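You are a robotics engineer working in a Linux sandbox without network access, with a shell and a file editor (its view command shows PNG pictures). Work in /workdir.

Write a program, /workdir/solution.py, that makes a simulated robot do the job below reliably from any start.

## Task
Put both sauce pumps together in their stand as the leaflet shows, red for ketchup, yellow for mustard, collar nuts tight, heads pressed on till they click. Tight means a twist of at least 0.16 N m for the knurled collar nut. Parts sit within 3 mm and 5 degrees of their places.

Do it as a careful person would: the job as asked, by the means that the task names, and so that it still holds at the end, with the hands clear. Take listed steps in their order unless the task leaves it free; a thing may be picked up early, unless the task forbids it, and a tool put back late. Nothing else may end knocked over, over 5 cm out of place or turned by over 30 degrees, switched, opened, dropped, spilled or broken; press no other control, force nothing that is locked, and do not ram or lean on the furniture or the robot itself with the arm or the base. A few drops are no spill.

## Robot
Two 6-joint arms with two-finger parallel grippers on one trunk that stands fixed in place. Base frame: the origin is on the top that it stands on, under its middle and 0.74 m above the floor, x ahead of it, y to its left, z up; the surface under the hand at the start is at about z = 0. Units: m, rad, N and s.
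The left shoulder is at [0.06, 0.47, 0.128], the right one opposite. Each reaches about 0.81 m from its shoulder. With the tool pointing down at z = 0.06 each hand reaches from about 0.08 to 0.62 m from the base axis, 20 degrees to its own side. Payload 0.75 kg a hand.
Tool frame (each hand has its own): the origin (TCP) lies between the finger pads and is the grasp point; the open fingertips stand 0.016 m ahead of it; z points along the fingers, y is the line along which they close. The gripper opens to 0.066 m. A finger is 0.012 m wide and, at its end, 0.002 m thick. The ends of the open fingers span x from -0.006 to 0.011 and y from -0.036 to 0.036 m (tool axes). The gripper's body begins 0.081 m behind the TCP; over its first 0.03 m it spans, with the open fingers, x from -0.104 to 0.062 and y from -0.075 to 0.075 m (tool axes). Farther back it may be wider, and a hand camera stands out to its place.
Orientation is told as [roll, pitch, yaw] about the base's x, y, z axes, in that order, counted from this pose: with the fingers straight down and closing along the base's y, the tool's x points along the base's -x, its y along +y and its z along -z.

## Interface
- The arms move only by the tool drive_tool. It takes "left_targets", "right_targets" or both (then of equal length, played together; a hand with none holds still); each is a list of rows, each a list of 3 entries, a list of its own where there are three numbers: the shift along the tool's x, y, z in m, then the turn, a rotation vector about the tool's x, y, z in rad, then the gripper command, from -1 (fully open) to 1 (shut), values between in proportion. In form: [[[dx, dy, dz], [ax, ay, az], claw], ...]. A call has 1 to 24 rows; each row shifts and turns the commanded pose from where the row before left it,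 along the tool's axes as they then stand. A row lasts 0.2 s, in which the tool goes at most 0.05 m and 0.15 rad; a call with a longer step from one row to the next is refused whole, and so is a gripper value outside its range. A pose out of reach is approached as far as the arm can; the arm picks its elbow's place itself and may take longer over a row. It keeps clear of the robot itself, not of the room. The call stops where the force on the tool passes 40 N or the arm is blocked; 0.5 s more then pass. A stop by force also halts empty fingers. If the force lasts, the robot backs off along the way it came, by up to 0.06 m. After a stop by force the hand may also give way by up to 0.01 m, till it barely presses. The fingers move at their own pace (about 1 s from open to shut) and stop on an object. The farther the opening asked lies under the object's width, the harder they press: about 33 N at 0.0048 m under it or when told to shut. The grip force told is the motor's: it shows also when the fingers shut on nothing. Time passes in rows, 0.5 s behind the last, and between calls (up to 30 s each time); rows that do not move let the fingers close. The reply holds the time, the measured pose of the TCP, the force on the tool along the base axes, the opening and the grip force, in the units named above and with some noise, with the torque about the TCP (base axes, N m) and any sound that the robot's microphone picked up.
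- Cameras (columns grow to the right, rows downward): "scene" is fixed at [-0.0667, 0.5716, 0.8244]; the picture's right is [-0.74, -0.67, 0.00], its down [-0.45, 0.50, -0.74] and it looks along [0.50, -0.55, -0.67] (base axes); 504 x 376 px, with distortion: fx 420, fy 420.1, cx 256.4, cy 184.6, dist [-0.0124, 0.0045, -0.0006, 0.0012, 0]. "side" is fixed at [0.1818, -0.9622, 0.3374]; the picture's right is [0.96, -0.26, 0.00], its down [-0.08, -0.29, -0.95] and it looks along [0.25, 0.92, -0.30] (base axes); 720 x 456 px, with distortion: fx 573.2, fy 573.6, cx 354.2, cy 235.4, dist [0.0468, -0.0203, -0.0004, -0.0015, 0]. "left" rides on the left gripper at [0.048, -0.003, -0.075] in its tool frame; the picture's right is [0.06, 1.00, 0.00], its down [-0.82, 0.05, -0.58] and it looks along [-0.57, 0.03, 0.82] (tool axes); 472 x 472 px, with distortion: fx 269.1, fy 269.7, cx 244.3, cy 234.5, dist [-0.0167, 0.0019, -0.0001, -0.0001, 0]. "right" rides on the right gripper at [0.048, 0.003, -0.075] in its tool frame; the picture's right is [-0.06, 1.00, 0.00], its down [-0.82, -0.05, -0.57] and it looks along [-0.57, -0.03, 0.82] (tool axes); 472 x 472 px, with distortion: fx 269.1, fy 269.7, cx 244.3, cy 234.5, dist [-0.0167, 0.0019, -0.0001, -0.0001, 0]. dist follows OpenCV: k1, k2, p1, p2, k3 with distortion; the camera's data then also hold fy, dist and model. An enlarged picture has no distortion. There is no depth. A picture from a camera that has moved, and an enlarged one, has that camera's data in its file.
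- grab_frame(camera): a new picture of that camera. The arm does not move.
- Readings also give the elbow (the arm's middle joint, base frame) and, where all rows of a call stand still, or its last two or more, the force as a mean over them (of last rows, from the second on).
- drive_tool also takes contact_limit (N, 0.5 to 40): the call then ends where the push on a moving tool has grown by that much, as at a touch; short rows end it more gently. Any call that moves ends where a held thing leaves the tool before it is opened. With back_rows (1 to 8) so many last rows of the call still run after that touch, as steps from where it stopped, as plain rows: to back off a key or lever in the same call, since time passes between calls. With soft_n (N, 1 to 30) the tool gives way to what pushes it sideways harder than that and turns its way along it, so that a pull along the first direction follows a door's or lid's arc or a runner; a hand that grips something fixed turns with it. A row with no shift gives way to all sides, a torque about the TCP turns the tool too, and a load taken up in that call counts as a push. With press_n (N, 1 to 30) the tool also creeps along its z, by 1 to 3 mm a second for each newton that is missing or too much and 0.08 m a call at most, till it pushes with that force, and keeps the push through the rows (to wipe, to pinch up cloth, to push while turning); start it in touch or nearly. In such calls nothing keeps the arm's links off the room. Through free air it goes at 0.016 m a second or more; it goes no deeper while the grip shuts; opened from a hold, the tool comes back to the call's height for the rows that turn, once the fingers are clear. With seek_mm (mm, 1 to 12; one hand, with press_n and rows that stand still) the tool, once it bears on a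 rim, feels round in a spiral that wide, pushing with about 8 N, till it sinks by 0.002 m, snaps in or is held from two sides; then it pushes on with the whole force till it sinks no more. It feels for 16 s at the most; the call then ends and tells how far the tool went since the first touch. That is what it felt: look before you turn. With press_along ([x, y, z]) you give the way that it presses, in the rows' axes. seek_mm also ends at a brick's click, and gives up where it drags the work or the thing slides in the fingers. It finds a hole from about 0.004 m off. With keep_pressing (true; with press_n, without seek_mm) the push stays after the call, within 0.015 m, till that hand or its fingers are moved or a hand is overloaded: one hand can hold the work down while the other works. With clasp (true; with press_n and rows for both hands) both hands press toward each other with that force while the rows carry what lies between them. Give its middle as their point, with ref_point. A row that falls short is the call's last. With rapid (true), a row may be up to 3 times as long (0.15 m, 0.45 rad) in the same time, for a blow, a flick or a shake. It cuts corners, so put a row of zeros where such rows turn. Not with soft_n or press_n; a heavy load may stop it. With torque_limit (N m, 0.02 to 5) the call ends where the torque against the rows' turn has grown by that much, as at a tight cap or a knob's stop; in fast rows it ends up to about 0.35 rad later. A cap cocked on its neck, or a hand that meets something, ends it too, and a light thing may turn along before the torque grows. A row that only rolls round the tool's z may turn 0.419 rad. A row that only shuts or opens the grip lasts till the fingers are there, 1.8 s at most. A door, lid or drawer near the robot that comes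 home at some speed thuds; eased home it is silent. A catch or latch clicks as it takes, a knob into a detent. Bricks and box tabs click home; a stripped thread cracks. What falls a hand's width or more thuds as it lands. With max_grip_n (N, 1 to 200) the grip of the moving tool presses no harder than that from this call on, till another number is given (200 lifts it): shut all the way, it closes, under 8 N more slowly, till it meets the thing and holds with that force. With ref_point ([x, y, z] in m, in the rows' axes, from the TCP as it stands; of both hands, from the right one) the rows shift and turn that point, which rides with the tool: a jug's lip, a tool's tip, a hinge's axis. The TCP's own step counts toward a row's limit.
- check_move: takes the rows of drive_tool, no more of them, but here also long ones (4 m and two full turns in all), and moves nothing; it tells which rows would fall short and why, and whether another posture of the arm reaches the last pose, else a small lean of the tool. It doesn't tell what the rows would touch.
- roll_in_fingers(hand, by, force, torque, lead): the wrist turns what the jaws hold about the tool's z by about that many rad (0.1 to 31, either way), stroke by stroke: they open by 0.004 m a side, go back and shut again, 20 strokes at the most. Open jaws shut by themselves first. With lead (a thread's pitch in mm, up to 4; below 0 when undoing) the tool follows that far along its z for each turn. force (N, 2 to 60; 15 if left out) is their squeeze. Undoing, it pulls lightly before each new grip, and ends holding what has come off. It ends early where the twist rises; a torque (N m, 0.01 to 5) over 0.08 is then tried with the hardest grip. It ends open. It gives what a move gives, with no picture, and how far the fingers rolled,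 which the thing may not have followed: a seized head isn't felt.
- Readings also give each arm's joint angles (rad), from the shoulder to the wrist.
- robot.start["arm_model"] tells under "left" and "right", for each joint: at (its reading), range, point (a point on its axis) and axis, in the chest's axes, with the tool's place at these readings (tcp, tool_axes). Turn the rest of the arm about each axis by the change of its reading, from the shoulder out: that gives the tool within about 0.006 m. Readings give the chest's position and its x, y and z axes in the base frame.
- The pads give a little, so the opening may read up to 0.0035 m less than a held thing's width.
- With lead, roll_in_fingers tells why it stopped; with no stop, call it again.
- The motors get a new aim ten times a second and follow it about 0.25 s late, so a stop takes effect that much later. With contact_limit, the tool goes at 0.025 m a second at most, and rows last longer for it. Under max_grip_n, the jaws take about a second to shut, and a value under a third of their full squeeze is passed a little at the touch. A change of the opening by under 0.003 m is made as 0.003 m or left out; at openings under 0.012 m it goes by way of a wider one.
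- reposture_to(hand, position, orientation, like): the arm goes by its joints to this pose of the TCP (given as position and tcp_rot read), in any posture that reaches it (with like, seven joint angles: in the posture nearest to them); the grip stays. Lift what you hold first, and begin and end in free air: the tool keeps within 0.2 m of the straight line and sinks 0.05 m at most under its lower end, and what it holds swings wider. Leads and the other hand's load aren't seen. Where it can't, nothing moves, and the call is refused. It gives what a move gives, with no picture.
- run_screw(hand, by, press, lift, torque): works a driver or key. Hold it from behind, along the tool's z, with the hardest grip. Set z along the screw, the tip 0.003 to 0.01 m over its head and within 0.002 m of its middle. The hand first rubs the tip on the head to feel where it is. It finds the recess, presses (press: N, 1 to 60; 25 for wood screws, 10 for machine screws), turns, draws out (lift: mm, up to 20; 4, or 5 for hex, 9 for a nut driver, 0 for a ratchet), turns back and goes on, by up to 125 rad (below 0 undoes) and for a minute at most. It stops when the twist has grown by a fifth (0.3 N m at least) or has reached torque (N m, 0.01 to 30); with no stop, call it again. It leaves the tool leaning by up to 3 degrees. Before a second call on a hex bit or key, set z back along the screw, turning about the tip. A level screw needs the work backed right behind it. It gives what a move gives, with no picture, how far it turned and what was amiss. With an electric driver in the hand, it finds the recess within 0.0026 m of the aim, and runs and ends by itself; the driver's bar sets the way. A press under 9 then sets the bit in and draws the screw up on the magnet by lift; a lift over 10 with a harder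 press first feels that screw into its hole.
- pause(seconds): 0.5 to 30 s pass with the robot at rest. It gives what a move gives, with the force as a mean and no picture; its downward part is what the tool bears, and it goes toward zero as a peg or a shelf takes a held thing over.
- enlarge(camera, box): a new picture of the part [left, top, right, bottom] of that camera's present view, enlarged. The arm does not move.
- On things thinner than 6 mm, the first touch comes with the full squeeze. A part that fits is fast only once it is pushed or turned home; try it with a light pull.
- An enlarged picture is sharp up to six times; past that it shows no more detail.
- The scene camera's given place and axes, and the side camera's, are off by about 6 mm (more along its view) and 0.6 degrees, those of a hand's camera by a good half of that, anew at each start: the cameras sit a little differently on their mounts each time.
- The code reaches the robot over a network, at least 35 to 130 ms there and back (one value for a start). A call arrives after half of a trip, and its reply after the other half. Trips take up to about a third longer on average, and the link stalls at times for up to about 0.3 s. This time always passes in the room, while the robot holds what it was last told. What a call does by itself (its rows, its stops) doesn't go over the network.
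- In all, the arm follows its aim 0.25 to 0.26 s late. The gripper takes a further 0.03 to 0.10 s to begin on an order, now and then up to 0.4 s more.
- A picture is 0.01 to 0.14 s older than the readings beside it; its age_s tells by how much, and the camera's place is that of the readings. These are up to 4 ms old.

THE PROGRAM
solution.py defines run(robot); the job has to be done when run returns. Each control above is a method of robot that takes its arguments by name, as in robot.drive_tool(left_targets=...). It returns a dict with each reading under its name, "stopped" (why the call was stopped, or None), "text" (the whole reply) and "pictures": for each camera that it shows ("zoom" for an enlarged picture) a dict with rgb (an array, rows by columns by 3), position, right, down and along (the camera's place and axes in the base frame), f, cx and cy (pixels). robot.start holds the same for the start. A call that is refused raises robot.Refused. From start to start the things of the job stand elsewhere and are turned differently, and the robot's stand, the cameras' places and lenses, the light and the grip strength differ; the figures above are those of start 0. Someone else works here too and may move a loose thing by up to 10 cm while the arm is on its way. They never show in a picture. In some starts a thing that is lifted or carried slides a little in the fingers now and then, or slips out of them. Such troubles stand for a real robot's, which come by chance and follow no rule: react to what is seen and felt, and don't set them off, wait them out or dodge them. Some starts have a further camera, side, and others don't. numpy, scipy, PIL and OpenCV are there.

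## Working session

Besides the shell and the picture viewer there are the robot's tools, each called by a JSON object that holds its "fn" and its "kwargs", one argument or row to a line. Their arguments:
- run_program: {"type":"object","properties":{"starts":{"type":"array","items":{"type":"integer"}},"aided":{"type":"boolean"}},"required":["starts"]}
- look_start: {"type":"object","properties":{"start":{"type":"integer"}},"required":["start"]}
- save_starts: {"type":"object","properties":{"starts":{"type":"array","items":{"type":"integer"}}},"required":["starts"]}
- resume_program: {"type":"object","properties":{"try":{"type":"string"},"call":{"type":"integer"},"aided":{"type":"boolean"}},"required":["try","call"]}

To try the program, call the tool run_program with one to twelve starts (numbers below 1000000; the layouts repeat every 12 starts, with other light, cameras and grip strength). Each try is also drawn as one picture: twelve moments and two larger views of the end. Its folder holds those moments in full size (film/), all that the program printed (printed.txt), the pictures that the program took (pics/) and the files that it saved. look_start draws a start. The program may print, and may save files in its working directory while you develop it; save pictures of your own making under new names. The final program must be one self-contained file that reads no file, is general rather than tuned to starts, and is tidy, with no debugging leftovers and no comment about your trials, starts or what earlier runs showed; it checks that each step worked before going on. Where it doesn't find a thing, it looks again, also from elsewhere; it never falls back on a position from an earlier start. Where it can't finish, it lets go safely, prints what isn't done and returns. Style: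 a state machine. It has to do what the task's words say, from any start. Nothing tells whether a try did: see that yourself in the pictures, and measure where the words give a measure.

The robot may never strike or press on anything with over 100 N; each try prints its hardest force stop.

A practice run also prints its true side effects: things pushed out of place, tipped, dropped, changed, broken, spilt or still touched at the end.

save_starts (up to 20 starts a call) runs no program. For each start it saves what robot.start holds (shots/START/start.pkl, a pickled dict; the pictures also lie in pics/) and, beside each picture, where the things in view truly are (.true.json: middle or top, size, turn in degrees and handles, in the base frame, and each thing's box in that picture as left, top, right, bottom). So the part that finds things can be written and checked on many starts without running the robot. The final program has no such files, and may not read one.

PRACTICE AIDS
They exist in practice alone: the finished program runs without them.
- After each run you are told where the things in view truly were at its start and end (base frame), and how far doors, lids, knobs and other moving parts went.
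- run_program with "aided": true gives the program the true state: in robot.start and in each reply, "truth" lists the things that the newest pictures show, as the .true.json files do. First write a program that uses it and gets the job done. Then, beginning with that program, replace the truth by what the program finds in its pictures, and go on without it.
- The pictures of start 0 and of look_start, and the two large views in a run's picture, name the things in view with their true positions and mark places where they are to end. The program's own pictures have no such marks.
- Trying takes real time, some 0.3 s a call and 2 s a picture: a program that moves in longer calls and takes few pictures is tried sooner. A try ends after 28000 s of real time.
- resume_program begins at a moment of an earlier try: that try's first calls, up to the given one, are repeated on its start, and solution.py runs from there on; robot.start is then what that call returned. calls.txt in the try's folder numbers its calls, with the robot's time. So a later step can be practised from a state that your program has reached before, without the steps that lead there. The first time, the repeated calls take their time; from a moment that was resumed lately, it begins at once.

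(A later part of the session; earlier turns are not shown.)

```bash
cd /workdir && cat src/90_job.py
```

```text
# ---------------------------------------------------------------- the job

COLOURS = ("red", "yellow")
ORDER = ("jar", "lid", "barrel", "ball", "spring", "piston", "nut", "head")
FASTENING = {"nut": ["tighten"], "head": ["press on"]}
RACKED = {"barrel": (-66, 5), "spring": (-16, 5), "piston": (30, 5), "ball": (74, 22)}
TWIST, PITCH, NUT_TIGHT, HEAD_HOME = 0.25, 2.6 * MM, 19 * MM, 76 * MM


class Job:
    """The state machine.  Each state does one thing, checks it and returns the next state.

    survey -> choose -> reach -> grasp -> carry -> line_up -> lower -> let_go -> verify -> choose ...
              choose -> tighten | press -> choose,  choose -> finish
    any Trouble -> recover -> (search ->) carry | choose,  or after too many -> give_up -> finish
    """

    TRIES, SNAGS = 9, 4

    def __init__(self, robot):
        self.robot, self.cell = robot, Cell(robot)
        self.parts = {(kind, colour): Thing(self.cell.atlas, kind, colour)
                      for kind in ("rack", *ORDER) for colour in COLOURS}
        for (kind, (x, z)), colour in itertools.product(RACKED.items(), COLOURS):
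            self.parts[kind, colour].rest_in(self.parts["rack", colour], flat(x * MM, 0, z * MM), loose(0.5 * MM, 1 * DEG))
        self.steps = [(deed, kind, colour) for kind in ORDER for colour in COLOURS
                      for deed in ["set in"] + FASTENING.get(kind, [])]
        self.arm, self.part, self.grip, self.way, self.lost = self.cell.arms[0], None, None, None, None
        self.troubles = self.halt = self.snags = 0

    def run(self, state):
        while state:
            try:
                state = state()
            except (Trouble, self.robot.Refused) as trouble:
                print("trouble:", trouble)
                self.troubles += 1
                self.lost = trouble.thing if isinstance(trouble, Lost) else self.lost
                state = self.recover if self.troubles <= self.TRIES else self.give_up

    # Finding the things.

    def survey(self):
        cell = self.cell
        wanted = [cell.stand, cell.leaflet] + [self.parts[kind, colour] for kind in ("rack", "head", "lid", "jar", "nut")
                                               for colour in COLOURS]
        shots = cell.look_round()
        for radius, count in ((0, 0), (0.19, 6), (0.36, 9), (0.1, 3), (0.28, 7)):
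            middle = cell.stand.pose[:3, 3] if cell.stand in cell.things else X * 0.3
            shots = shots[-30:] + cell.look_over(middle + circle(count) * radius, 0.41)
            missing = [thing for thing in wanted if thing not in cell.things and not cell.finder.find(thing, shots)]
            if not missing:
                break
        if set(missing) - {cell.leaflet}:
            print("not found:", ", ".join(map(str, missing)))
            return self.give_up
        for kind in ("jar", "lid", "nut"):
            twins = sorted((self.parts[kind, colour] for colour in COLOURS), key=lambda part: part.seen_from(cell.stand)[0][0, 3])
            for part, colour in zip(twins, COLOURS):
                self.parts[kind, colour], part.colour = part, colour
        cell.map_table()
        cell.eyes.register()
        for arm in cell.arms:
            cell.park(arm)
        return self.choose

    def see(self, *things, witnessed=False):
        """Corrects the map from close pictures of the things and what they rest in."""
        eyes = self.cell.eyes
        cameras = [self.arm.camera] + (eyes.witnesses(self.arm, things) if witnessed else [])
        return eyes.look(cameras, dict.fromkeys(member for thing in things for member in thing.lineage()), things)

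    def see_part(self, witnessed=False):
        """Makes sure that the part is where the map has it; other cameras help where the hand's own can't."""
        part = self.part
        found = self.see(part, witnessed=witnessed)[part]
        if not found and not witnessed:
            found = self.see(part, witnessed=True)[part]
        if found == 0:
            raise Lost(part)

    def glance(self, point):
        """Makes sure that what stands near this point has not been moved."""
        near = [thing for thing in self.cell.things if thing.parent is None and
                np.linalg.norm((apply(thing.pose, thing.shape.cloud) - point)[:, :2], axis=1).min() < 0.15]
        for thing, quality in self.cell.eyes.look([self.arm.camera], near).items():
            if quality == 0 and self.troubles < 3 and self.see(thing, witnessed=True)[thing] == 0:
                raise Lost(thing)

    def search(self):
        """Looks for what is lost from several sides, first where it was, then farther off."""
        finder, shots = self.cell.finder, []
        centre = self.lost.pose[:3, 3] * (1, 1, 0)
        chain = dict.fromkeys([self.lost.lineage()[0], self.lost])
        for radius, count in ((0, 1), (0.12, 4), (0.28, 6)):
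            shots += self.cell.look_over(centre + circle(count) * radius, 0.33)
            if all(finder.recheck(thing, shots) or finder.find(thing, shots, (centre, 0.16 + radius)) for thing in chain):
                self.lost = None
                return self.carry if self.arm.held else self.choose
        raise Lost(self.lost)

    # Taking a part.

    def choose(self):
        """Takes up the leaflet's next step."""
        if not self.cell.table:
            return self.survey
        if not self.steps:
            return self.finish
        deed, kind, colour = self.steps[0]
        self.part = self.parts[kind, colour]
        if deed != "set in":
            return self.tighten if deed == "tighten" else self.press
        way = [Halt(self.mate(guide), self.bay() @ flat(z=mouth * MM), height * MM)
               for guide, mouth, heights in SEATS[kind].gates for height in heights]
        self.arm, self.grip, self.way = self.planner().plan(way)
        return self.reach

    def mate(self, kind):
        return self.parts.get((kind, self.part.colour), self.cell.stand)

    def bay(self):
        return flat(BAY_X[self.part.colour] * MM, BAY_Y * MM) if self.part.kind == "jar" else np.eye(4)

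    def planner(self):
        return Planner(self.cell, self.part, self.troubles // 2)

    def done(self):
        self.steps.pop(0)
        self.troubles = 0
        return self.choose

    def over_part(self, height=0.0):
        return shifted(self.part.pose @ self.grip, Z * height)

    def come_over(self, opening, height):
        """Brings the open hand to this height over its grip; it looks first from above all loose things."""
        self.arm.open_to(opening)
        high = max(CRUISE + FINGER_TIP - self.over_part()[2, 3], height)
        lookout = self.cell.first_free(self.arm, map(self.over_part, steps(high, height, 0.02)))
        self.cell.travel(self.arm, self.over_part(height) if lookout is None else lookout)
        self.glance(self.part.pose[:3, 3])
        self.see_part()
        if Space(self.cell.cloud(self.part), opening).cost(self.arm, self.over_part(), height) == math.inf:
            raise Trouble(f"no room to take {self.part} this way")
        if norm(between(self.arm.pose, self.over_part(height))[:3]) > 0.015:
            self.cell.travel(self.arm, self.over_part(height))
            self.see_part()

    def reach(self):
        """Brings the open fingers round the part."""
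        arm, kind = self.arm, self.part.kind
        self.come_over(wide(kind), hover(kind))
        arm.move(self.over_part((HANDLING[kind].top - HANDLING[kind].tips + 3) * MM), 1.5 * MM, 2, PAD)
        self.see_part()
        for _ in range(3):
            arm.move(self.over_part(), 1.2 * MM, 4, PAD)
            self.see_part()
            if norm(apply(arm.pose, PAD) - apply(self.over_part(), PAD)) < 3 * MM:
                return self.grasp
        raise Trouble(f"the fingers don't get round {self.part}")

    def grasp(self):
        arm, part = self.arm, self.part
        arm.shut(HANDLING[part.kind].squeeze)
        local = inv(arm.pose) @ part.pose
        centred = nudge(local, between(local, inv(self.grip)) * (0, 1, 0, 1, 0, 1))
        for thing in part.lineage()[:-1]:
            thing.shake()
        part.settle(arm, centred, spread(1 * MM, 0.5 * MM, 1 * MM, 2 * DEG, 2 * DEG, 2 * DEG))
        arm.held, arm.heard, part.firm = part, "", False
        self.feel()
        self.cell.rise(arm, 35 * MM)
        self.watch()
        return self.carry

    def gripped(self):
        return -4.5 * MM < self.arm.opening - HANDLING[self.part.kind].width * MM < 3 * MM

    def feel(self):
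        if not self.gripped():
            raise Trouble(f"the fingers don't hold {self.part}")

    def watch(self, guide=None, give=0.5 * MM):
        """Sees how the part lies in the fingers, where it may have slid by about give, and where its guide is."""
        part, things = self.part, [guide, self.part] if guide else [self.part]
        self.feel()
        part.loosen(pinched(give, 1 * DEG + give / 0.03) + loose(0.1 * MM, 0.3 * DEG))
        found = self.see(*things, witnessed=guide is not None)
        if not all(found[thing] for thing in things):
            part.loosen(pinched(6 * MM, 15 * DEG))
            found = self.see(*things, witnessed=True)
        if guide and found[guide] == 0:
            raise Lost(guide)
        if found[part] == 0:
            raise Trouble(f"{part} doesn't show in the fingers")

    # Setting it in.

    def over(self, halt, higher=0.0):
        return halt.at(higher) @ inv(self.part.local)

    def miss(self, halt):
        return between(halt.at(), self.part.pose)

    def carry(self):
        """Takes the part to its first halt; it looks from a little higher first."""
        arm, part, planner = self.arm, self.part, self.planner()
        if planner.bring(arm, part.local, self.way)[0] == math.inf:
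            self.way = planner.put_down(arm)
        part.local = planner.bring(arm, part.local, self.way)[1]
        top, self.halt, self.snags = self.way[0], 0, 0
        aloft = self.cell.first_free(arm, (self.over(top, higher) for higher in (0.025, 0.015)))
        self.cell.travel(arm, self.over(top, 0.008) if aloft is None else aloft)
        self.feel()
        self.glance(top.at()[:3, 3])
        self.watch(top.guide)
        arm.move(self.over(top), 1.5 * MM, 2, part.local[:3, 3])
        self.watch(top.guide)
        return self.line_up

    def line_up(self):
        """Holds the part upright at its halt, the most finely right over a mouth; after many misses a little beside."""
        arm, part, halt = self.arm, self.part, self.way[self.halt]
        fine, misses = 0 < halt.height < 5 * MM, self.snags + self.SNAGS * self.troubles
        beside = rot(Z * 2.4 * misses) @ X * 0.8 * MM * (fine and misses > 2 and misses % 4 > 0)
        for turn in range(7):
            miss = self.miss(halt) - np.r_[beside, 0, 0, 0]
            near = ((0.6 if fine else 1.4) + 0.15 * turn) * MM
            upright = part.kind == "ball" or norm(miss[3:5]) < (1 + 0.25 * turn) * DEG
            square = HANDLING[part.kind].turns > 4 or abs(miss[5]) < (0.7 + 0.15 * turn) * DEG
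            if norm(miss[:2]) < near and abs(miss[2]) < 2 * near + 1 * MM and upright and square or halt.height < 0 and turn == 2:
                return self.let_go if halt is self.way[-1] else self.lower
            arm.move(shifted(self.over(halt), beside), (0.5 if fine else 1) * MM, 4, part.local[:3, 3])
            self.watch(halt.guide)
        raise Trouble(f"{part} doesn't come over its place")

    def lower(self):
        """Takes the part down to its next halt, by short strides where it may catch, and at last till it bears."""
        arm, part, halt = self.arm, self.part, self.way[self.halt + 1]
        final, touches = halt is self.way[-1], halt.height <= 0
        drop = max(self.miss(halt)[2], 0)
        count = 1 + int(drop / (0.0035 if touches and drop < 0.025 else 0.01))
        bears = final and part.kind not in ("ball", "spring")
        arm.lower(self.over(halt), [drop / count] * count + [2 * MM] * 4 * bears, part.local[:3, 3])
        self.shake(halt.guide if touches else None)
        self.watch(halt.guide, (1.5 if touches else 0.5) * MM)
        if not touches or self.miss(halt)[2] < (SEATS[part.kind].short if final else 3.2) * MM:
            self.halt, self.snags = self.halt + 1, self.snags * (not touches)
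            return self.let_go if final and touches else self.line_up
        return self.back_off

    def back_off(self):
        """Lifts the part off what it has caught on.  One that is well in and still sticks is left to sink by itself."""
        arm, last = self.arm, self.way[self.halt]
        self.snags += 1
        if last.height < 0 and self.snags % 3 == 0:
            return self.let_go
        if self.snags > self.SNAGS and last.height > 0:
            raise Trouble(f"{self.part} catches on its way in")
        if last.height < 0:
            arm.move(self.over(last, self.miss(last)[2] + 3 * MM), 0.6 * MM, 3, self.part.local[:3, 3])
            return self.lower
        arm.move(shifted(arm.pose, Z * max(2 * MM - self.miss(last)[2], 3 * MM)), 2 * MM, 1)
        self.shake(last.guide)
        self.watch(last.guide, 1 * MM)
        return self.line_up

    @staticmethod
    def shake(thing):
        for member in thing.lineage() if thing else []:
            member.shake()

    def seat(self, height, doubt):
        """Notes that the part now sits so high in its base."""
        part, seat = self.part, SEATS[self.part.kind]
        base = self.mate(seat.base)
        home = self.bay() @ flat(z=height)
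        if part.kind == "head":
            home = inv(base.pose) @ Halt(base, home, 0.0).at()
        turn = 5 * DEG if part.kind == "head" else 1.2 * DEG
        part.rest_in(base, home, spread(seat.play * MM, seat.play * MM, doubt, seat.sway * DEG, seat.sway * DEG, turn))

    def let_go(self):
        arm, part = self.arm, self.part
        arm.open_to(min(wide(part.kind), arm.opening + 12 * MM))
        arm.held = None
        if self.way[-1].guide:
            self.seat(SEATS[part.kind].height * MM, (1.0 if part.kind in ("piston", "nut", "head") else 0.3) * MM)
        else:
            part.settle(None, flat(*part.pose[:2, 3], yaw=heading(part.pose[:3, 0])), on_table(3 * MM, 2 * DEG))
        self.cell.rise(arm, hover(part.kind))
        return self.verify

    def verify(self):
        """Sees whether the part sits as it should; ball and spring are out of sight when they do."""
        part = self.part
        self.see_part(witnessed=True)
        if self.way[-1].guide is None:
            return self.choose
        off = between(part.home, part.local)
        if abs(off[2]) > (SEATS[part.kind].short + 1) * MM or norm(off[:2]) > 4 * MM or norm(off[3:5]) > 6 * DEG:
            raise Trouble(f"{part} doesn't sit right")
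        if part.kind == "head" and self.spout_off() > 3 * DEG:
            raise Trouble(f"{part} points aside")
        part.firm = True
        return self.done()

    def spout_off(self):
        return abs(heading(self.part.seen_from(self.cell.stand)[0][:3, 0]))

    # Fastening.

    def tighten(self):
        """Screws the nut down turn by turn till it takes the twist, and sees that it has sunk."""
        nut, pad = self.part, PAD * (0.25, 0, 1)
        self.arm, self.grip = self.planner().from_above(Z * 13 * MM, pad, [0])
        arm, tight = self.arm, False
        self.come_over(Arm.OPEN, 0.03)
        for _ in range(8):
            for within in (2 * MM, 0.8 * MM):
                arm.move(Halt(nut, np.eye(4), 0.0).at() @ self.grip, within, 4, pad)
                self.see_part()
            rolled, tight = arm.roll(2 * math.pi, TWIST)
            self.shake(nut.parent)
            self.seat(max(nut.local[2, 3] - rolled * PITCH / (2 * math.pi), NUT_TIGHT), 2.5 * MM)
            self.see_part(witnessed=True)
            if tight:
                break
        sunk = nut.local[2, 3] < NUT_TIGHT + 4 * MM
        if tight and not sunk:
            arm.roll(-2 * math.pi, 2 * TWIST)
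        if not (tight and sunk):
            raise Trouble(f"{nut} is not tight on its neck")
        self.seat(NUT_TIGHT, 0.5 * MM)
        self.cell.rise(arm, 0.08)
        return self.done()

    def clicked(self):
        return any(sound in arm.heard for arm in self.cell.arms for sound in ("snap", "click"))

    def press(self):
        """Presses on the head with the shut fingertips, harder and harder, till it clicks."""
        head = self.part
        self.arm, self.grip = self.planner().from_above(Z * 24 * MM, POINT, np.array([0, 10, 20]) * DEG)
        arm = self.arm
        self.come_over(0.04, 0.02)
        arm.shut(20)
        arm.move(self.over_part(4 * MM), 1 * MM, 3, POINT)
        arm.lower(self.over_part(), [3 * MM] * 5, POINT, 2.5 * MM)
        for _ in range(20):
            if self.clicked() or arm.push(4) > 34:
                break
        arm.drive([arm.joints], learn=0.0)
        self.cell.rise(arm, 0.03)
        arm.open_to(Arm.OPEN)
        self.shake(head.parent)
        self.seat(HEAD_HOME if self.clicked() else head.home[2, 3], 2 * MM)
        self.see_part(witnessed=True)
        if not self.clicked():
            raise Trouble(f"{head} has not clicked")
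        if self.spout_off() > 5 * DEG:
            print(f"not right: {head} points {self.spout_off() / DEG:.0f} degrees aside")
        for arm in self.cell.arms:
            arm.heard = ""
        return self.done()

    # Troubles, and the end.

    def recover(self):
        """Lifts the hand clear, with the part if it still has it, and starts the step again."""
        arm, part = self.arm, self.part
        arm.call(arm.still(1))
        if arm.held and not (self.gripped() and (part.kind != "jar" or arm.opening > 0.7 * MM or self.see(part)[part])):
            arm.held, self.lost = None, part
            part.settle(None, flat(*part.pose[:2, 3], yaw=heading(part.pose[:3, 0])), on_table(5 * MM, 10 * DEG))
            self.cell.finder.forget(part)
        if part and not arm.held:
            arm.open_to(max(arm.opening, wide(part.kind)))
        self.cell.rise(arm, 0.03)
        if self.lost and not arm.held:
            arm.open_to(Arm.OPEN)
        return self.search if self.lost else self.carry if arm.held else self.choose

    def give_up(self):
        """Sets down what the hand holds."""
        arm = self.arm
        if arm.held:
            with contextlib.suppress(Trouble, self.robot.Refused):
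                self.cell.rise(arm, 0.01)
                planner = self.planner()
                way = planner.put_down(arm)
                arm.held.local = planner.bring(arm, arm.held.local, way)[1]
                self.cell.travel(arm, self.over(way[0], 0.02))
            with contextlib.suppress(Trouble, self.robot.Refused):
                arm.lower(arm.pose, [5 * MM] * 50)
        with contextlib.suppress(Trouble, self.robot.Refused):
            arm.open_to(min(arm.opening + 15 * MM, Arm.OPEN))
            arm.held = None
            self.cell.rise(arm, 0.06)
        return self.finish

    def finish(self):
        if self.cell.out:
            with contextlib.suppress(Trouble, self.robot.Refused):
                self.cell.park(self.cell.out)
        left = [f"{deed} {colour} {kind}" for deed, kind, colour in self.steps]
        print("not done: " + ", ".join(left) if left else "both pumps are put together")


def run(robot):
    job = Job(robot)
    job.run(job.survey)
```

```bash
cd /workdir && cat src/80_planner.py src/85_cell.py
```

```text
# ---------------------------------------------------------------- choosing grips and ways

class Handling(NamedTuple):
    """How one kind of part is held (mm, N, degrees)."""
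    tips: float      # height of the fingertips on it
    top: float
    width: float
    squeeze: float
    steepest: float  # most lean of the fingers
    turns: int       # ways round that are as good as each other


class Seat(NamedTuple):
    """Where one kind of part goes (mm, degrees)."""
    base: str        # what it ends in
    height: float    # and how high in that
    short: float     # how much higher it may stay
    play: float
    sway: float      # how far it may lean there
    gates: list      # on its way: what it is lined up with, the height on that at which the two meet, and its halts over that


HANDLING = {
    "jar": Handling(tips=52, top=80, width=3, squeeze=30, steepest=30, turns=4),
    "lid": Handling(tips=13, top=27, width=36, squeeze=20, steepest=30, turns=4),
    "barrel": Handling(tips=96, top=104, width=28, squeeze=25, steepest=30, turns=24),
    "ball": Handling(tips=-3, top=7, width=14, squeeze=10, steepest=60, turns=24),
    "spring": Handling(tips=38, top=56, width=19.5, squeeze=10, steepest=60, turns=24),
    "piston": Handling(tips=58, top=88, width=11.6, squeeze=20, steepest=60, turns=24),
    "nut": Handling(tips=7, top=26, width=46, squeeze=20, steepest=30, turns=24),
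    "head": Handling(tips=6, top=24, width=31.5, squeeze=25, steepest=30, turns=1),
}
SEATS = {
    "jar": Seat("stand", BAY_FLOOR, short=3, play=0.8, sway=0.3, gates=[("stand", 41, (12, 3, -6, -32.5))]),
    "lid": Seat("jar", 73, short=2.5, play=1.0, sway=0.4, gates=[("jar", 80, (12, 3, -7))]),
    "barrel": Seat("lid", -63, short=3, play=0.8, sway=0.5, gates=[("lid", 27, (12, 3, -6, -90))]),
    "ball": Seat("barrel", 10.5, short=4, play=0.1, sway=0, gates=[("barrel", 104, (18, 9))]),
    "spring": Seat("barrel", 4.5, short=12, play=0.1, sway=0, gates=[("barrel", 104, (12, 3, -7, -35))]),
    "piston": Seat("barrel", 60.5, short=4, play=0.3, sway=1.5, gates=[("barrel", 104, (12, 3, -6, -43.5))]),
    "nut": Seat("lid", 27, short=5, play=0.8, sway=1.5, gates=[("piston", 65, (33, 3, -16)), ("barrel", 93, (4, -3))]),
    "head": Seat("piston", 82.5, short=3, play=0.3, sway=1.5, gates=[("piston", 88, (12, 3, -5.5))]),
}
PAD, TIP, POINT = np.array([(2, 0, 10), (2.5, 0, 13), (2.8, 0, 16)]) * MM
CRUISE = 0.13


class Halt(NamedTuple):
    """A point of a part's way down: upright, so high over a mouth on a guide, or on the table (None)."""
    guide: Thing
    mouth: np.ndarray
    height: float

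    def at(self, higher=0.0):
        """The part's pose there."""
        rise = Z * (self.height + higher)
        if self.guide is None:
            return shifted(self.mouth, rise)
        square = self.guide if self.guide.kind == "jar" else self.guide.lineage()[0]
        return pose((self.guide.pose @ self.mouth)[:3, 3], square.pose[:3, :3]) @ pose(rise)


def wide(kind):
    """The opening with which the fingers go round a part."""
    return min(Arm.OPEN, (HANDLING[kind].width + 20) * MM)


def hover(kind):
    """How far above its grip the hand waits and looks."""
    return max(HANDLING[kind].top - HANDLING[kind].tips + 18, 35) * MM


def grips(kind):
    """Tool poses in the part's frame."""
    handling = HANDLING[kind]
    if kind == "jar":
        holds = [(rot(Z * k * 90 * DEG) @ Y * 36 * MM, (k + flip) * 90 * DEG) for k in range(4) for flip in (0, 2)]
    else:
        holds = [(0 * Z, k * 15 * DEG) for k in range(24) if kind != "head" or 3 <= k % 12 <= 9]
    for tilt in np.arange(0, handling.steepest + 1, 10) * DEG:
        height = handling.tips + 6 * math.cos(tilt) + 6 * math.sin(tilt)
        for point, azimuth in holds:
            axes = tool_axes(azimuth, tilt)
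            yield pose(-axes @ TIP if kind == "ball" else point + Z * height * MM - axes @ PAD, axes)


def alike(kind, in_tool):
    """The part's poses in the tool that can't be told from this one."""
    if kind == "ball":
        return [pose(in_tool[:3, 3], grip[:3, :3].T) for grip in grips(kind)]
    return [in_tool @ flat(yaw=2 * math.pi * k / HANDLING[kind].turns) for k in range(HANDLING[kind].turns)]


def gap(points, boxes):
    """The least distance from these points to these boxes, up to 5 cm; below zero inside."""
    points = points[((points > boxes[:, 0].min(0) - 0.05) & (points < boxes[:, 1].max(0) + 0.05)).all(1)]
    return float((abs(points[:, None] - boxes.mean(1)) - (boxes[:, 1] - boxes[:, 0]) / 2).max(2).min(initial=0.05))


def post(centre, *tiers):
    """Points round an upright post, given as tiers of radius and top."""
    tops = [0] + [top for _, top in tiers]
    return np.concatenate([circle(int(radius / 0.003)) * radius + (*centre[:2], z)
                           for (radius, top), low in zip(tiers, tops) for z in steps(low, top, 0.02)])


class Space:
    """What a hand, and the part that it carries, must keep clear of."""

    def __init__(self, cloud, opening, part=None, in_tool=None):
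        self.cloud, self.tall = cloud, cloud[cloud[:, 2] > 0.1]
        self.bodies = [(np.eye(4), hand_boxes(opening))]
        if part:
            self.bodies.append((in_tool, part.shape.bounds()))
        self.corners = np.concatenate([apply(frame, grid(*box.T)) for frame, boxes in self.bodies for box in boxes])

    def height(self, tool):
        return float(apply(tool, self.corners)[:, 2].min())

    def gap(self, tool):
        return min([self.height(tool)] + [gap(apply(inv(tool @ frame), self.cloud), boxes) for frame, boxes in self.bodies])

    def forearm_gap(self, arm, joints):
        elbow, wrist = arm.chain.links(joints + arm.bend(joints))[1][[2, 4]]
        along = np.clip((self.tall - elbow) @ (wrist - elbow) / norm(wrist - elbow) ** 2, 0, 1)
        return float(np.linalg.norm(self.tall - elbow - along[:, None] * (wrist - elbow), axis=1).min()) - 0.045

    def cost(self, arm, tool, rise):
        """How awkward it is to come straight down to this tool pose from so far above."""
        cost = 0.0
        for height in (rise, 0.0):
            joints = arm.joints_for(shifted(tool, Z * height))
            if joints is None:
                return math.inf
            cost += (max(0, arm.chain.stretch(joints) - 0.92) / 0.04) ** 2 + 0.1 * joints[5] ** 2 + 0.3 * joints[3] ** 2
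        least = min([self.forearm_gap(arm, joints)] + [self.gap(shifted(tool, Z * z)) for z in steps(0, rise, 0.025)])
        return cost + (max(0, 0.012 - least) / 0.005) ** 2 if least > 0.5 * MM else math.inf

    def passable(self, arm, start, end, ends, cruise, margin):
        """Whether the line between these joints keeps clear and high, the more so the farther from the way's ends."""
        count = 2 + int(abs((end - start) * (0.6, 0.6, 0.45, 0.3, 0.3, 0.15)).sum() / 0.02)
        for share in sorted(np.linspace(0, 1, count), key=lambda s: abs(s - 0.5)):
            joints = start + (end - start) * share
            tool = arm.tool_at(joints)
            aside = [(between(tool, at), least, height) for at, least, height in ends]
            clear = min([margin] + [least + 0.3 * norm(step * (1, 1, 1, 0.1, 0.1, 0.1)) for step, least, _ in aside])
            high = min([cruise] + [height + 1.5 * max(norm(step[:2]) - 0.03, 0) for step, _, height in aside])
            if self.height(tool) < high or self.gap(tool) < clear or self.forearm_gap(arm, joints) < min(clear, 0):
                return False
        return True

    def route(self, arm, goal):
        """Joint readings that lead to goal clear of everything; where it can be, higher than all loose things."""
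        start, end = arm.joints, arm.joints_for(goal)
        if end is None:
            raise NoWay(f"the {arm.side} arm can't reach there")
        ends = [(at, self.gap(at) - 2 * MM, self.height(at) - 5 * MM) for at in (arm.pose, goal)]
        random = np.random.default_rng(0)

        def stops(near):
            for _ in range(120):
                lift, back, side = random.uniform(0, 1, 3) * (0.25, 0.25, 0.2) * random.uniform(0.3, 1, 3)
                tool = arm.tool_at(near + ((start + end) / 2 - near) * random.uniform(0, 1) ** 2)
                inward = unit((arm.chain.shoulder - tool[:3, 3]) * (1, 1, 0))
                stop = arm.joints_for(shifted(tool, Z * lift + inward * back + np.cross(Z, inward) * side * random.uniform(-1, 1)))
                if stop is not None:
                    yield stop

        def length(way):
            return sum(norm(there - here) for here, there in zip([start, *way], way))

        def free(here, there):
            key = id(here), id(there), cruise, margin
            if key not in tested:
                tested[key] = self.passable(arm, here, there, ends, cruise, margin)
            return tested[key]

        early, late, tested = list(stops(start)), list(stops(end)), {}
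        ways = [[end]] + [[stop, end] for stop in early + late] + [[a, b, end] for a in early[:40] for b in late[:40]]
        ways.sort(key=lambda way: length(way) + 0.3 * len(way))
        for cruise, margin in ((CRUISE, 0.03), (0.0, 0.025), (0.0, 0.012)):
            for way in ways:
                legs = list(zip([start, *way], way))
                if all(free(*leg) for leg in [legs[0], legs[-1], *legs[1:-1]]):
                    return way
        raise NoWay(f"no clear way for the {arm.side} arm")


class Planner:
    """Chooses arm and grip for a part and, where no arm can well take it all the way, a place in between."""

    DETOUR = 12.0

    def __init__(self, cell, part, whim=0):
        """With some whim the choice differs from try to try."""
        self.cell, self.part, self.kind, self.known = cell, part, part.kind, {}
        self.whim, self.random = whim, np.random.default_rng(whim)
        self.space = Space(cell.cloud(part), wide(part.kind))

    def cost(self, arm, tool, rise):
        key = arm, rise, *np.round(tool[:3], 4).ravel()
            slant = math.acos(np.clip(-tool[2, 2], -1, 1)) / (30 * DEG if self.kind == "ball" else 15 * DEG)
            self.known[key] = 0.5 * slant ** 2 + self.space.cost(arm, tool, rise) + self.random.uniform(0, self.whim)

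    def bring(self, arm, in_tool, way):
        """The cost of taking the part down this way, and the pose in the tool to reckon with for that."""
        goal = way[-1].at()
        rise = round(way[0].at(0.01)[2, 3] - goal[2, 3], 3)
        return min(((self.cost(arm, goal @ inv(held), rise), held) for held in alike(self.kind, in_tool)), key=first)

    def direct(self, start, way):
        """Cost, arm and grip for one move from start and down the way."""
        takes = [(self.cost(arm, start @ grip, hover(self.kind)), arm, grip)
                 for arm in self.cell.arms for grip in grips(self.kind)]
        best = math.inf, None, None
        for cost, arm, grip in sorted(takes, key=first):
            if cost < best[0]:
                best = min(best, (cost + self.bring(arm, inv(grip), way)[0], arm, grip), key=first)
        return best

    def spots(self, arms):
        """Ways down to free places on the table, those first that these arms reach best."""
        def ease(spot):
            tools = [(arm, pose(spot + Z * 0.08, tool_axes(heading(spot - arm.chain.shoulder)))) for arm in arms]
            return sum(min(self.cost(arm, tool, 0.05), 10) for arm, tool in tools) - 20 * room(spot)

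        def room(spot):
            return min(np.linalg.norm((self.space.cloud - spot)[:, :2], axis=1).min() - radius, 0.07)

        radius = np.linalg.norm(self.part.shape.cloud[:, :2], axis=1).max()
        free = sorted((spot for spot in self.cell.table if room(spot) > 0.025), key=ease)
        yaw = heading(self.cell.stand.pose[:3, 0])
        return [[Halt(None, flat(*spot, yaw), height) for height in (0.01, 0.0)] for spot in free]

    def plan(self, way):
        """Arm, grip and way down for the part's next move."""
        cost, arm, grip = self.direct(self.part.pose, way)
        options = [(cost, arm, grip, way)]
        if cost > self.DETOUR and self.kind != "ball":
            for spot in self.spots(self.cell.arms)[:4]:
                cost, arm, grip = self.direct(self.part.pose, spot)
                options.append((self.DETOUR + cost + self.direct(spot[-1].at(), way)[0], arm, grip, spot))
        cost, *move = min(options, key=first)
        if cost == math.inf:
            raise Trouble(f"no arm can move {self.part}")
        return move

    def put_down(self, arm):
        """A way down to the table for the part as this arm holds it."""
        for spot in self.spots(self.cell.arms):
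            if self.bring(arm, self.part.local, spot)[0] < 3 * self.DETOUR:
                return spot
        raise Trouble(f"no place to put {self.part} down")

    def from_above(self, axis, point, tilts):
        """Arm and tool pose (in the part's frame) that have this point of the tool on the part's axis."""
        poses = [pose(axis - axes @ point, axes) for tilt in tilts for axes in (tool_axes(k * 15 * DEG, tilt) for k in range(24))]
        cost, arm, grip = min(((self.cost(arm, self.part.pose @ grip, 0.03), arm, grip)
                               for arm in self.cell.arms for grip in poses), key=first)
        if cost == math.inf:
            raise Trouble(f"no arm reaches {self.part} from above")
        return arm, grip
# ---------------------------------------------------------------- both arms among the things

class Cell:
    """Moves the arms clear of the things and of each other, and shows them the table from many sides."""

    # Bearing from the shoulder toward the middle (degrees), distance, and the fingers' lean (degrees).
    OUTLOOKS = [(45, 0.30, 10), (78, 0.30, 10), (115, 0.22, 0), (70, 0.17, 0), (20, 0.17, 0), (10, 0.32, 10)]
    PARKED = (-15, 0.25, 0)
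    ALOFT = 0.32

    def __init__(self, robot):
        self.atlas, self.things, self.table, self.out = Atlas(), [], [], None
        self.arms = [Arm(robot, self.atlas, side) for side in ("right", "left")]
        self.eyes = Eyes(robot, self.atlas, self.arms, self.things)
        self.finder = Finder(self.eyes)
        self.stand, self.leaflet = Thing(self.atlas, "stand"), Thing(self.atlas, "leaflet")
        bases = [post(arm.chain.shoulder, (0.1, 0.02), (0.07, 0.17)) for arm in self.arms]
        self.robot_cloud = np.concatenate(bases + [post(0 * Z, (0.055, 0.09), (0.03, 0.6))])

    def cloud(self, but=None):
        return np.concatenate([apply(thing.pose, thing.shape.cloud) for thing in self.things if thing is not but] + [self.robot_cloud])

    def space(self, arm):
        """What this arm must keep clear of, the other hand included."""
        other = next(other for other in self.arms if other is not arm)
        hand = [apply(other.pose, grid(*np.linspace(*box, 4).T)) for box in hand_boxes(other.opening)[-len(HAND_BOXES) - 2:]]
        return Space(np.concatenate([self.cloud(arm.held), *hand]), arm.opening, arm.held, arm.held and arm.held.local)

    def travel(self, arm, goal):
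        """Takes the tool to goal; the other arm is parked first."""
        if self.out not in (None, arm):
            self.park(self.out)
        self.out = arm
        arm.drive(self.space(arm).route(arm, goal), pace=0.04)

    def park(self, arm):
        """Takes the hand out of the way, to where its camera watches the stand."""
        goal = self.outlook(arm, *self.PARKED)
        to_stand = self.stand.pose[:3, 3] - goal[:3, 3]
        watching = (pose(goal[:3, 3], tool_axes(heading(to_stand), tilt * DEG)) for tilt in (25, 15))
        self.travel(arm, next((at for at in watching if self.stand in self.things and arm.joints_for(at) is not None), goal))
        self.out = None

    def rise(self, arm, least):
        """Lifts the tool straight up, so far at least and on till it is clear, as far as the arm reaches."""
        space, goal = self.space(arm), arm.pose
        for height in np.arange(0.01, least + 0.11, 0.005):
            higher = shifted(arm.pose, Z * height)
            if arm.joints_for(higher) is None:
                break
            goal = higher
            if height >= least and space.gap(goal) > 5 * MM:
                break
        arm.move(goal, 5 * MM, 1)

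    def first_free(self, arm, goals):
        """The first of these tool poses that the arm reaches with room to spare."""
        space = self.space(arm)
        return next((goal for goal in goals if arm.joints_for(goal) is not None and space.gap(goal) > 8 * MM), None)

    def outlook(self, arm, bearing, distance, tilt):
        azimuth = -math.copysign(DEG, arm.chain.shoulder[1]) * bearing
        point = arm.chain.shoulder * (1, 1, 0) + rot(Z * azimuth) @ X * distance + Z * self.ALOFT
        return pose(point, tool_axes(azimuth, tilt * DEG))

    def shoot(self, arm, goal):
        self.travel(arm, goal)
        view = arm.camera.view()
        return Shot(arm, arm.joints, view)

    def look_round(self):
        """Shots from above all things; they also show each camera's place on its hand."""
        shots = []
        for arm in self.arms:
            self.rise(arm, self.ALOFT - arm.pose[2, 3])
            own = [self.shoot(arm, self.outlook(arm, *outlook)) for outlook in self.OUTLOOKS + [self.PARKED]]
            self.out = None
            self.eyes.calibrate(arm, [shot.view for shot in own])
            shots += own
        return shots

    def look_over(self, centres, height):
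        """Shots from this height, each centre from two sides, by the nearer arm or the one that holds a part."""
        def lookout(arm, centre, swing, tilt):
            axes = tool_axes(heading(centre - arm.chain.shoulder) + swing, tilt)
            camera = pose(axes=axes) @ arm.camera.mount
            ray = camera[:3, :3] @ arm.camera.lens.rays(arm.camera.lens.size * (0.5, 0.25))
            return pose(centre + ray * height / ray[2] - camera[:3, 3], axes)

        shots, arms = [], [arm for arm in self.arms if arm.held] or self.arms
        for arm in sorted(arms, key=lambda arm: arm is not self.out):
            for centre, swing in itertools.product(centres, (-20 * DEG, 20 * DEG)):
                if arm is min(arms, key=lambda arm: norm(centre - arm.chain.shoulder)):
                    goal = self.first_free(arm, (lookout(arm, centre, swing, tilt * DEG) for tilt in range(0, 50, 10)))
                    with contextlib.suppress(NoWay):
                        shots += [] if goal is None else [self.shoot(arm, goal)]
        return shots

    def map_table(self):
        """Notes the points between the things as places that are surely on the table."""
        outline = cv2.convexHull(np.float32([thing.pose[:2, 3] for thing in self.things if thing is not self.leaflet]))
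        points = grid(np.arange(-0.3, 0.7, 0.025), np.arange(-0.7, 0.7, 0.025), [0])
        self.table = [point for point in points if cv2.pointPolygonTest(outline, tuple(point[:2]), False) >= 0]
```

```bash
cd /workdir && cat src/60_arm.py src/70_eyes.py
```

```text
# ---------------------------------------------------------------- one arm

class Arm:
    """Moves one arm by its joints, against their friction, and knows where its tool truly is."""

    ERRORS = spread(*[2 * DEG] * 3, *[4 * DEG] * 3, *[0.004, 0.006, 0.02, 0.02], *[2 * MM] * 3, *[0.4 * DEG] * 3)
    STRAY = loose(0.7 * MM, 0.15 * DEG)
    SAG = np.array([0, 0.0033, 0.0005, 0.003, 0.003, 0])
    FRICTION = np.array([0.0018, 0.003, 0.002, 0.002, 0.002, 0.0015])
    FRICTION_BY_LOAD = 0.0013
    STIFFNESS = 280.0
    OPEN = 66 * MM

    def __init__(self, robot, atlas, side):
        self.robot, self.atlas, self.side, self.heard = robot, atlas, side, ""
        start = robot.start
        self.chain = Chain(start["arm_model"][side], np.array(start["chest position"]))
        self.errors = np.zeros(22)
        self.at = atlas.enrol(self, np.pad(self.ERRORS, (0, 6)) + np.pad(self.STRAY, (16, 0)))
        self.joints = np.array(start[side + "_joint angles"])[self.chain.used]
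        self.read(start)
        self.camera = Camera(robot, atlas, side, self)
        self.command, self.claw, self.held = self.joints.copy(), -1.0, None
        self.way, self.slip = np.zeros(6), -self.SAG * self.chain.loads(self.joints)

    # Where the tool truly is.

    def read(self, reply):
        self.reply, self.opening = reply, reply[self.side + "_grip_width"]
        self.heard += str(reply.get("heard", ""))
        axes = Rotation.from_euler("xyz", reply[self.side + "_tcp_rot"]).as_matrix() @ DOWN
        self.place(np.array(reply[self.side + "_joint angles"])[self.chain.used], pose(reply[self.side + "_position"], axes))

    def place(self, near, reading):
        """Takes the joints next to near that give this reading of the tool's pose."""
        self.stand_at(near + np.linalg.lstsq(self.chain.slope(near), between(self.chain.forward(near), reading), 0.01)[0])

    def stand_at(self, joints):
        """Reckons with these joint readings; the part of the error that goes with the posture fades."""
        way = norm(joints - self.joints)
        keep = math.exp(-way / 0.5) * (0.93 if way > 0.003 else 1)
        self.atlas.fade(slice(self.at.stop - 6, self.at.stop), keep, self.STRAY * (1 - keep ** 2))
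        self.errors = np.r_[self.errors[:16], self.errors[16:] * keep]
        self.joints = joints
        self.pose = self.tool_at(joints)

    def absorb(self, step):
        self.errors = self.errors + step
        self.pose = self.tool_at(self.joints)

    def bend(self, joints):
        return self.errors[:6] + self.chain.loads(joints) * np.r_[0, self.errors[6:10], 0]

    def drift(self, frame):
        return lever(frame[:3, 3] - self.chain.shoulder) @ self.errors[10:16] + self.errors[16:]

    def tool_at(self, joints):
        frame = self.chain.forward(joints + self.bend(joints))
        return nudge(frame, self.drift(frame))

    def joints_for(self, goal):
        """The joint readings that put the tool truly at goal; None where the arm can't work."""
        joints = self.chain.inverse(nudge(goal, -self.drift(goal)))
        if joints is None:
            return None
        joints = joints - self.bend(joints)
        return joints if self.chain.allows(joints) else None

    def slope(self):
        by_joint = self.chain.slope(self.joints + self.bend(self.joints))
        slope = np.zeros((6, len(self.atlas.cov)))
        slope[:, self.at] = np.c_[by_joint, (by_joint * self.chain.loads(self.joints))[:, 1:5],
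                                  lever(self.pose[:3, 3] - self.chain.shoulder), np.eye(6)]
        return slope

    def solids(self, camera):
        """Shapes and poses of what may stand in this camera's way."""
        hand = Shape()
        hand.boxes = hand_boxes(self.opening)[:2 * len(FINGER_SLABS) if camera is self.camera else None]
        shoulder, elbow, wrist = self.chain.links(self.joints + self.bend(self.joints))[1][[1, 2, 4]]
        limbs = [limb(shoulder * (1, 1, 0), shoulder, 0.07), limb(shoulder, elbow, 0.035), limb(elbow, wrist, 0.04)]
        return [(hand, self.pose)] + ([] if camera is self.camera else limbs)

    # Moving.  A joint trails its command by its sag and by its friction, which acts against its way.

    def lag(self, joints):
        loads = self.chain.loads(joints)
        return self.slip + self.SAG * loads - self.way * (self.FRICTION + self.FRICTION_BY_LOAD * abs(loads))

    def call(self, rows, **options):
        for start in range(0, len(rows), 24):
            self.read(self.robot.drive_tool(**{self.side + "_targets": rows[start:start + 24]}, **options))
            if self.reply["stopped"]:
                self.anchor()
                raise Trouble(f"the {self.side} arm was stopped: {self.reply['stopped']}")

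    def anchor(self):
        """After a stop, the robot takes the measured pose for its command."""
        self.command, self.slip = self.joints.copy(), np.zeros(6)

    def rows_to(self, command, pace):
        """Rows that take the command there along a line in the joints, easing in and out."""
        probes = [self.chain.forward(self.command + (command - self.command) * k / 8) for k in range(9)]
        hops = np.array([between(a, b) for a, b in zip(probes, probes[1:])])
        count = math.ceil(12 * max(np.linalg.norm(hops[:, :3], axis=1).max() / pace,
                                   np.linalg.norm(hops[:, 3:], axis=1).max() / (3 * pace), 0.01))
        share = np.linspace(0, 1, count + 1)
        frames = [self.chain.forward(self.command + (command - self.command) * s) for s in share ** 2 * (3 - 2 * share)]
        self.command = command
        hops = [inv(a) @ b for a, b in zip(frames, frames[1:])]
        return [[hop[:3, 3].tolist(), rotvec(hop).tolist(), self.claw] for hop in hops]

    def still(self, count):
        return [[[0.0] * 3, [0.0] * 3, self.claw]] * count

    def drive(self, path, pace=0.02, learn=0.7):
        """Moves through these joint readings, and learns from how far it then trails."""
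        rows = []
        for last, joints in zip([self.joints] + path, path):
            self.way = np.clip(self.way + (joints - last) / 0.002, -1, 1)
            rows += self.rows_to(joints - self.lag(joints), pace)
        self.call(rows + self.still(1))
        self.slip += learn * (self.joints - self.command - self.lag(self.joints))

    def line_to(self, goal, pitch=0.015):
        """Joint readings along the straight way to goal."""
        step = between(self.pose, goal)
        count = max(1, math.ceil(norm(step[:3]) / pitch), math.ceil(norm(step[3:]) / 0.2))
        path = [self.joints_for(nudge(self.pose, step * (k + 1) / count)) for k in range(count)]
        if any(joints is None for joints in path):
            raise NoWay(f"the {self.side} arm can't reach there")
        return path

    def move(self, goal, within=3 * MM, tries=4, point=(0, 0, 0)):
        """Goes straight to goal and corrects till this point of the tool is that near sideways."""
        for attempt in range(tries + 1):
            miss, turn = apply(goal, point) - apply(self.pose, point), between(self.pose, goal)[3:]
            level, square = abs(miss[2]) < within + 0.7 * MM, norm(turn) < 0.3 * DEG + 5 * within
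            if norm(miss[:2]) < within and level and square or attempt == tries:
                return norm(miss[:2])
            axes = self.pose[:3, :3] if square and norm(miss) < 4 * MM else goal[:3, :3]
            self.drive(self.line_to(pose(apply(goal, point) - axes @ point, axes)))

    def lower(self, goal, strides, point=(0, 0, 0), give=4 * MM):
        """Goes down on goal's plumb line by these strides; stops where it stays behind by give.

        Returns the height of this point of the tool over its place at goal."""
        def offset():
            return apply(self.pose, point) - apply(goal, point)

        aim, trim, forces = offset()[2], np.zeros(3), []
        for stride in strides:
            before, aim = offset()[2], aim - stride
            self.drive(self.line_to(shifted(goal, Z * aim + trim)), pace=0.008, learn=0.0)
            forces.append(self.reply[self.side + "_force"][2])
            if before - offset()[2] > 0.6 * stride:
                trim = np.clip(trim - offset() * (0.6, 0.6, 0), -3 * MM, 3 * MM)
            if offset()[2] - aim > (give / 2 if forces[-1] > max(forces[0], 2) + 4 else give):
                break
        height = offset()[2]
        self.drive([self.joints], learn=0.0)
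        return height

    def push(self, force):
        """Presses straight down with this much more force on what the fingertips touch; gives the force read."""
        torques = self.chain.slope(self.joints)[2] * -force
        self.call(self.rows_to(self.command + torques / self.STIFFNESS, 0.006) + self.still(2))
        return self.reply.get(self.side + "_mean force", self.reply[self.side + "_force"])[2]

    def roll(self, angle, twist):
        """Screws what lies between the open fingers; tells how far they rolled and whether the twist was reached."""
        self.call(self.still(1), max_grip_n=200)
        lead = math.copysign(3, angle)
        self.read(self.robot.roll_in_fingers(hand=self.side, by=angle, force=15, torque=twist, lead=lead))
        self.anchor()
        rolled, text = self.reply.get("fingers rolled", 0.0), self.reply["text"]
        self.open_to(self.OPEN)
        return rolled, "rose to the torque" in text

    def open_to(self, opening):
        self.claw = float(np.clip(1 - 2 * opening / self.OPEN, -1, 1))
        self.call(self.still(3))

    def shut(self, force):
        self.claw = 1.0
        self.call(self.still(4), max_grip_n=force)
# ---------------------------------------------------------------- looking at the things

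class Eyes:
    """Corrects the atlas from the cameras' pictures."""

    SURE, GOOD = 0.5, 0.73
    TRUNK = limb(0 * Z, 0.9 * Z, 0.025)

    def __init__(self, robot, atlas, arms, things):
        self.atlas, self.arms, self.things = atlas, arms, things
        self.fixed = [Camera(robot, atlas, name) for name in ("scene", "side") if name in robot.start["pictures"]]

    def visible(self, camera, thing, lens):
        """The thing's edge points and tangents that this lens of the camera shows."""
        eye, frame = camera.pose[:3, 3], thing.pose
        points, tangents = thing.shape.edges(apply(inv(frame), eye))
        placed = apply(frame, points)
        seen = lens.shows(apply(inv(camera.pose), placed))
        robot = [self.TRUNK] + [solid for arm in self.arms for solid in arm.solids(camera)]
        for shape, at in [(other.shape, other.pose) for other in self.things] + robot:
            back = inv(at)
            seen[seen] = ~shape.hides(apply(back, placed[seen]), apply(back, eye))
        return points[seen], tangents[seen]

    def frame_box(self, camera, things):
        """The part of the picture that holds these things, wherever they may be."""
        low, high, lens = [], [], camera.lens
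        for thing in things:
            points, tangents = self.visible(camera, thing, lens)
            if len(points):
                frame, slope = thing.seen_from(camera)
                spots, _, slopes = lens.trace(frame, points, tangents)
                margin = 5 + 2.5 * np.sqrt(np.einsum("nij,jk,nik->ni", slopes, self.atlas.doubt(slope), slopes))
                low.append((spots - margin).min(0))
                high.append((spots + margin).max(0))
        if not low:
            return None
        low, high = np.clip(np.min(low, 0), 0, None), np.minimum(np.max(high, 0), lens.size)
        size = np.ceil(lens.size * np.clip(max((high - low) / lens.size), 1 / 6, 1))
        corner = np.clip((low + high - size) / 2, 0, lens.size - size).astype(int)
        return [*corner, *(corner + size)]

    def witnesses(self, arm, things):
        """The two cameras, other than the arm's own, that show these things best."""
        def worth(camera):
            counts = [len(self.visible(camera, thing, camera.lens)[0]) for thing in things]
            shown = sum(min(count, 50) for count in counts if count > 14)
            return shown ** 2 * camera.lens.focal / norm(camera.pose[:3, 3] - things[0].pose[:3, 3])

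        others = self.fixed + [other.camera for other in self.arms if other is not arm]
        return [camera for camera in sorted(others, key=worth, reverse=True)[:2] if worth(camera)]

    def fit(self, view, thing):
        """The thing's fit to the view and the slope of its pose; None if too little of it shows."""
        points, tangents = self.visible(view.camera, thing, view)
        if len(points) < 14:
            return None, None
        frame, slope = thing.seen_from(view.camera)
        fit = Fit(view, frame, self.atlas.doubt(slope), points, tangents)
        return (fit, slope) if len(points) > min(2 * fit.blur, 55) else (None, None)

    def check(self, view, thing):
        """The fit's quality, with the atlas corrected, if the thing is found; 0 if not; None if out of sight."""
        fit, slope = self.fit(view, thing)
        if fit is None:
            return None
        if fit.quality < self.SURE + min(0.004 * fit.blur, 0.15) - (0.12 if thing.kind == "spring" else 0):
            return 0
        self.atlas.correct(slope, fit.information, fit.pull)
        return fit.quality

    def locate(self, views, thing):
        """Like check, for several views.  A thing that may have moved and fits badly is also sought a little way off."""
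        before = self.atlas.save()
        votes = {view: self.check(view, thing) for view in views}
        views = [view for view in views if votes[view] is not None]
        if not views:
            return None
        quality = np.mean([votes[view] for view in views])
        to_beat, best = quality + 0.08, self.atlas.save()
        for lead in range(len(views) if quality < self.GOOD and not thing.firm else 0):
            self.atlas.restore(before)
            thing.loosen(thing.slack())
            wider = np.mean([self.check(view, thing) or 0 for view in views[lead:] + views[:lead]])
            if wider > to_beat:
                to_beat, quality, best = wider, wider, self.atlas.save()
        self.atlas.restore(best if quality > 0.3 else before)
        return quality if quality > 0.3 else 0

    def look(self, cameras, things, frame=()):
        """Locates the things in a picture from each camera, enlarged round those in frame."""
        views = [camera.view(self.frame_box(camera, frame)) for camera in cameras]
        return {thing: self.locate(views, thing) for thing in things}

    def calibrate(self, arm, views):
        """Finds the camera's place on the hand from the open fingers, which stay dark in all these views."""
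        brightest = np.max([view.rgb for view in views], 0)
        view = View({"rgb": brightest, "f": views[0].focal, "cx": views[0].centre[0], "cy": views[0].centre[1]}, arm.camera)
        shape = finger_shape(arm.opening)
        frame, slope = Body.seen_from(arm, arm.camera)
        seen = view.shows(apply(frame, shape.points))
        fit = Fit(view, frame, self.atlas.doubt(slope), shape.points[seen], shape.tangents[seen])
        if fit.quality > self.SURE:
            self.atlas.correct(slope, fit.information, fit.pull)

    def register(self):
        """Finds the fixed cameras' true places from the things on the map, the largest first."""
        things = sorted((thing for thing in self.things if thing.parent is None), key=lambda thing: -len(thing.shape.cloud))
        for camera in self.fixed:
            view = camera.view(self.frame_box(camera, things))
            for thing in things:
                self.check(view, thing)
```

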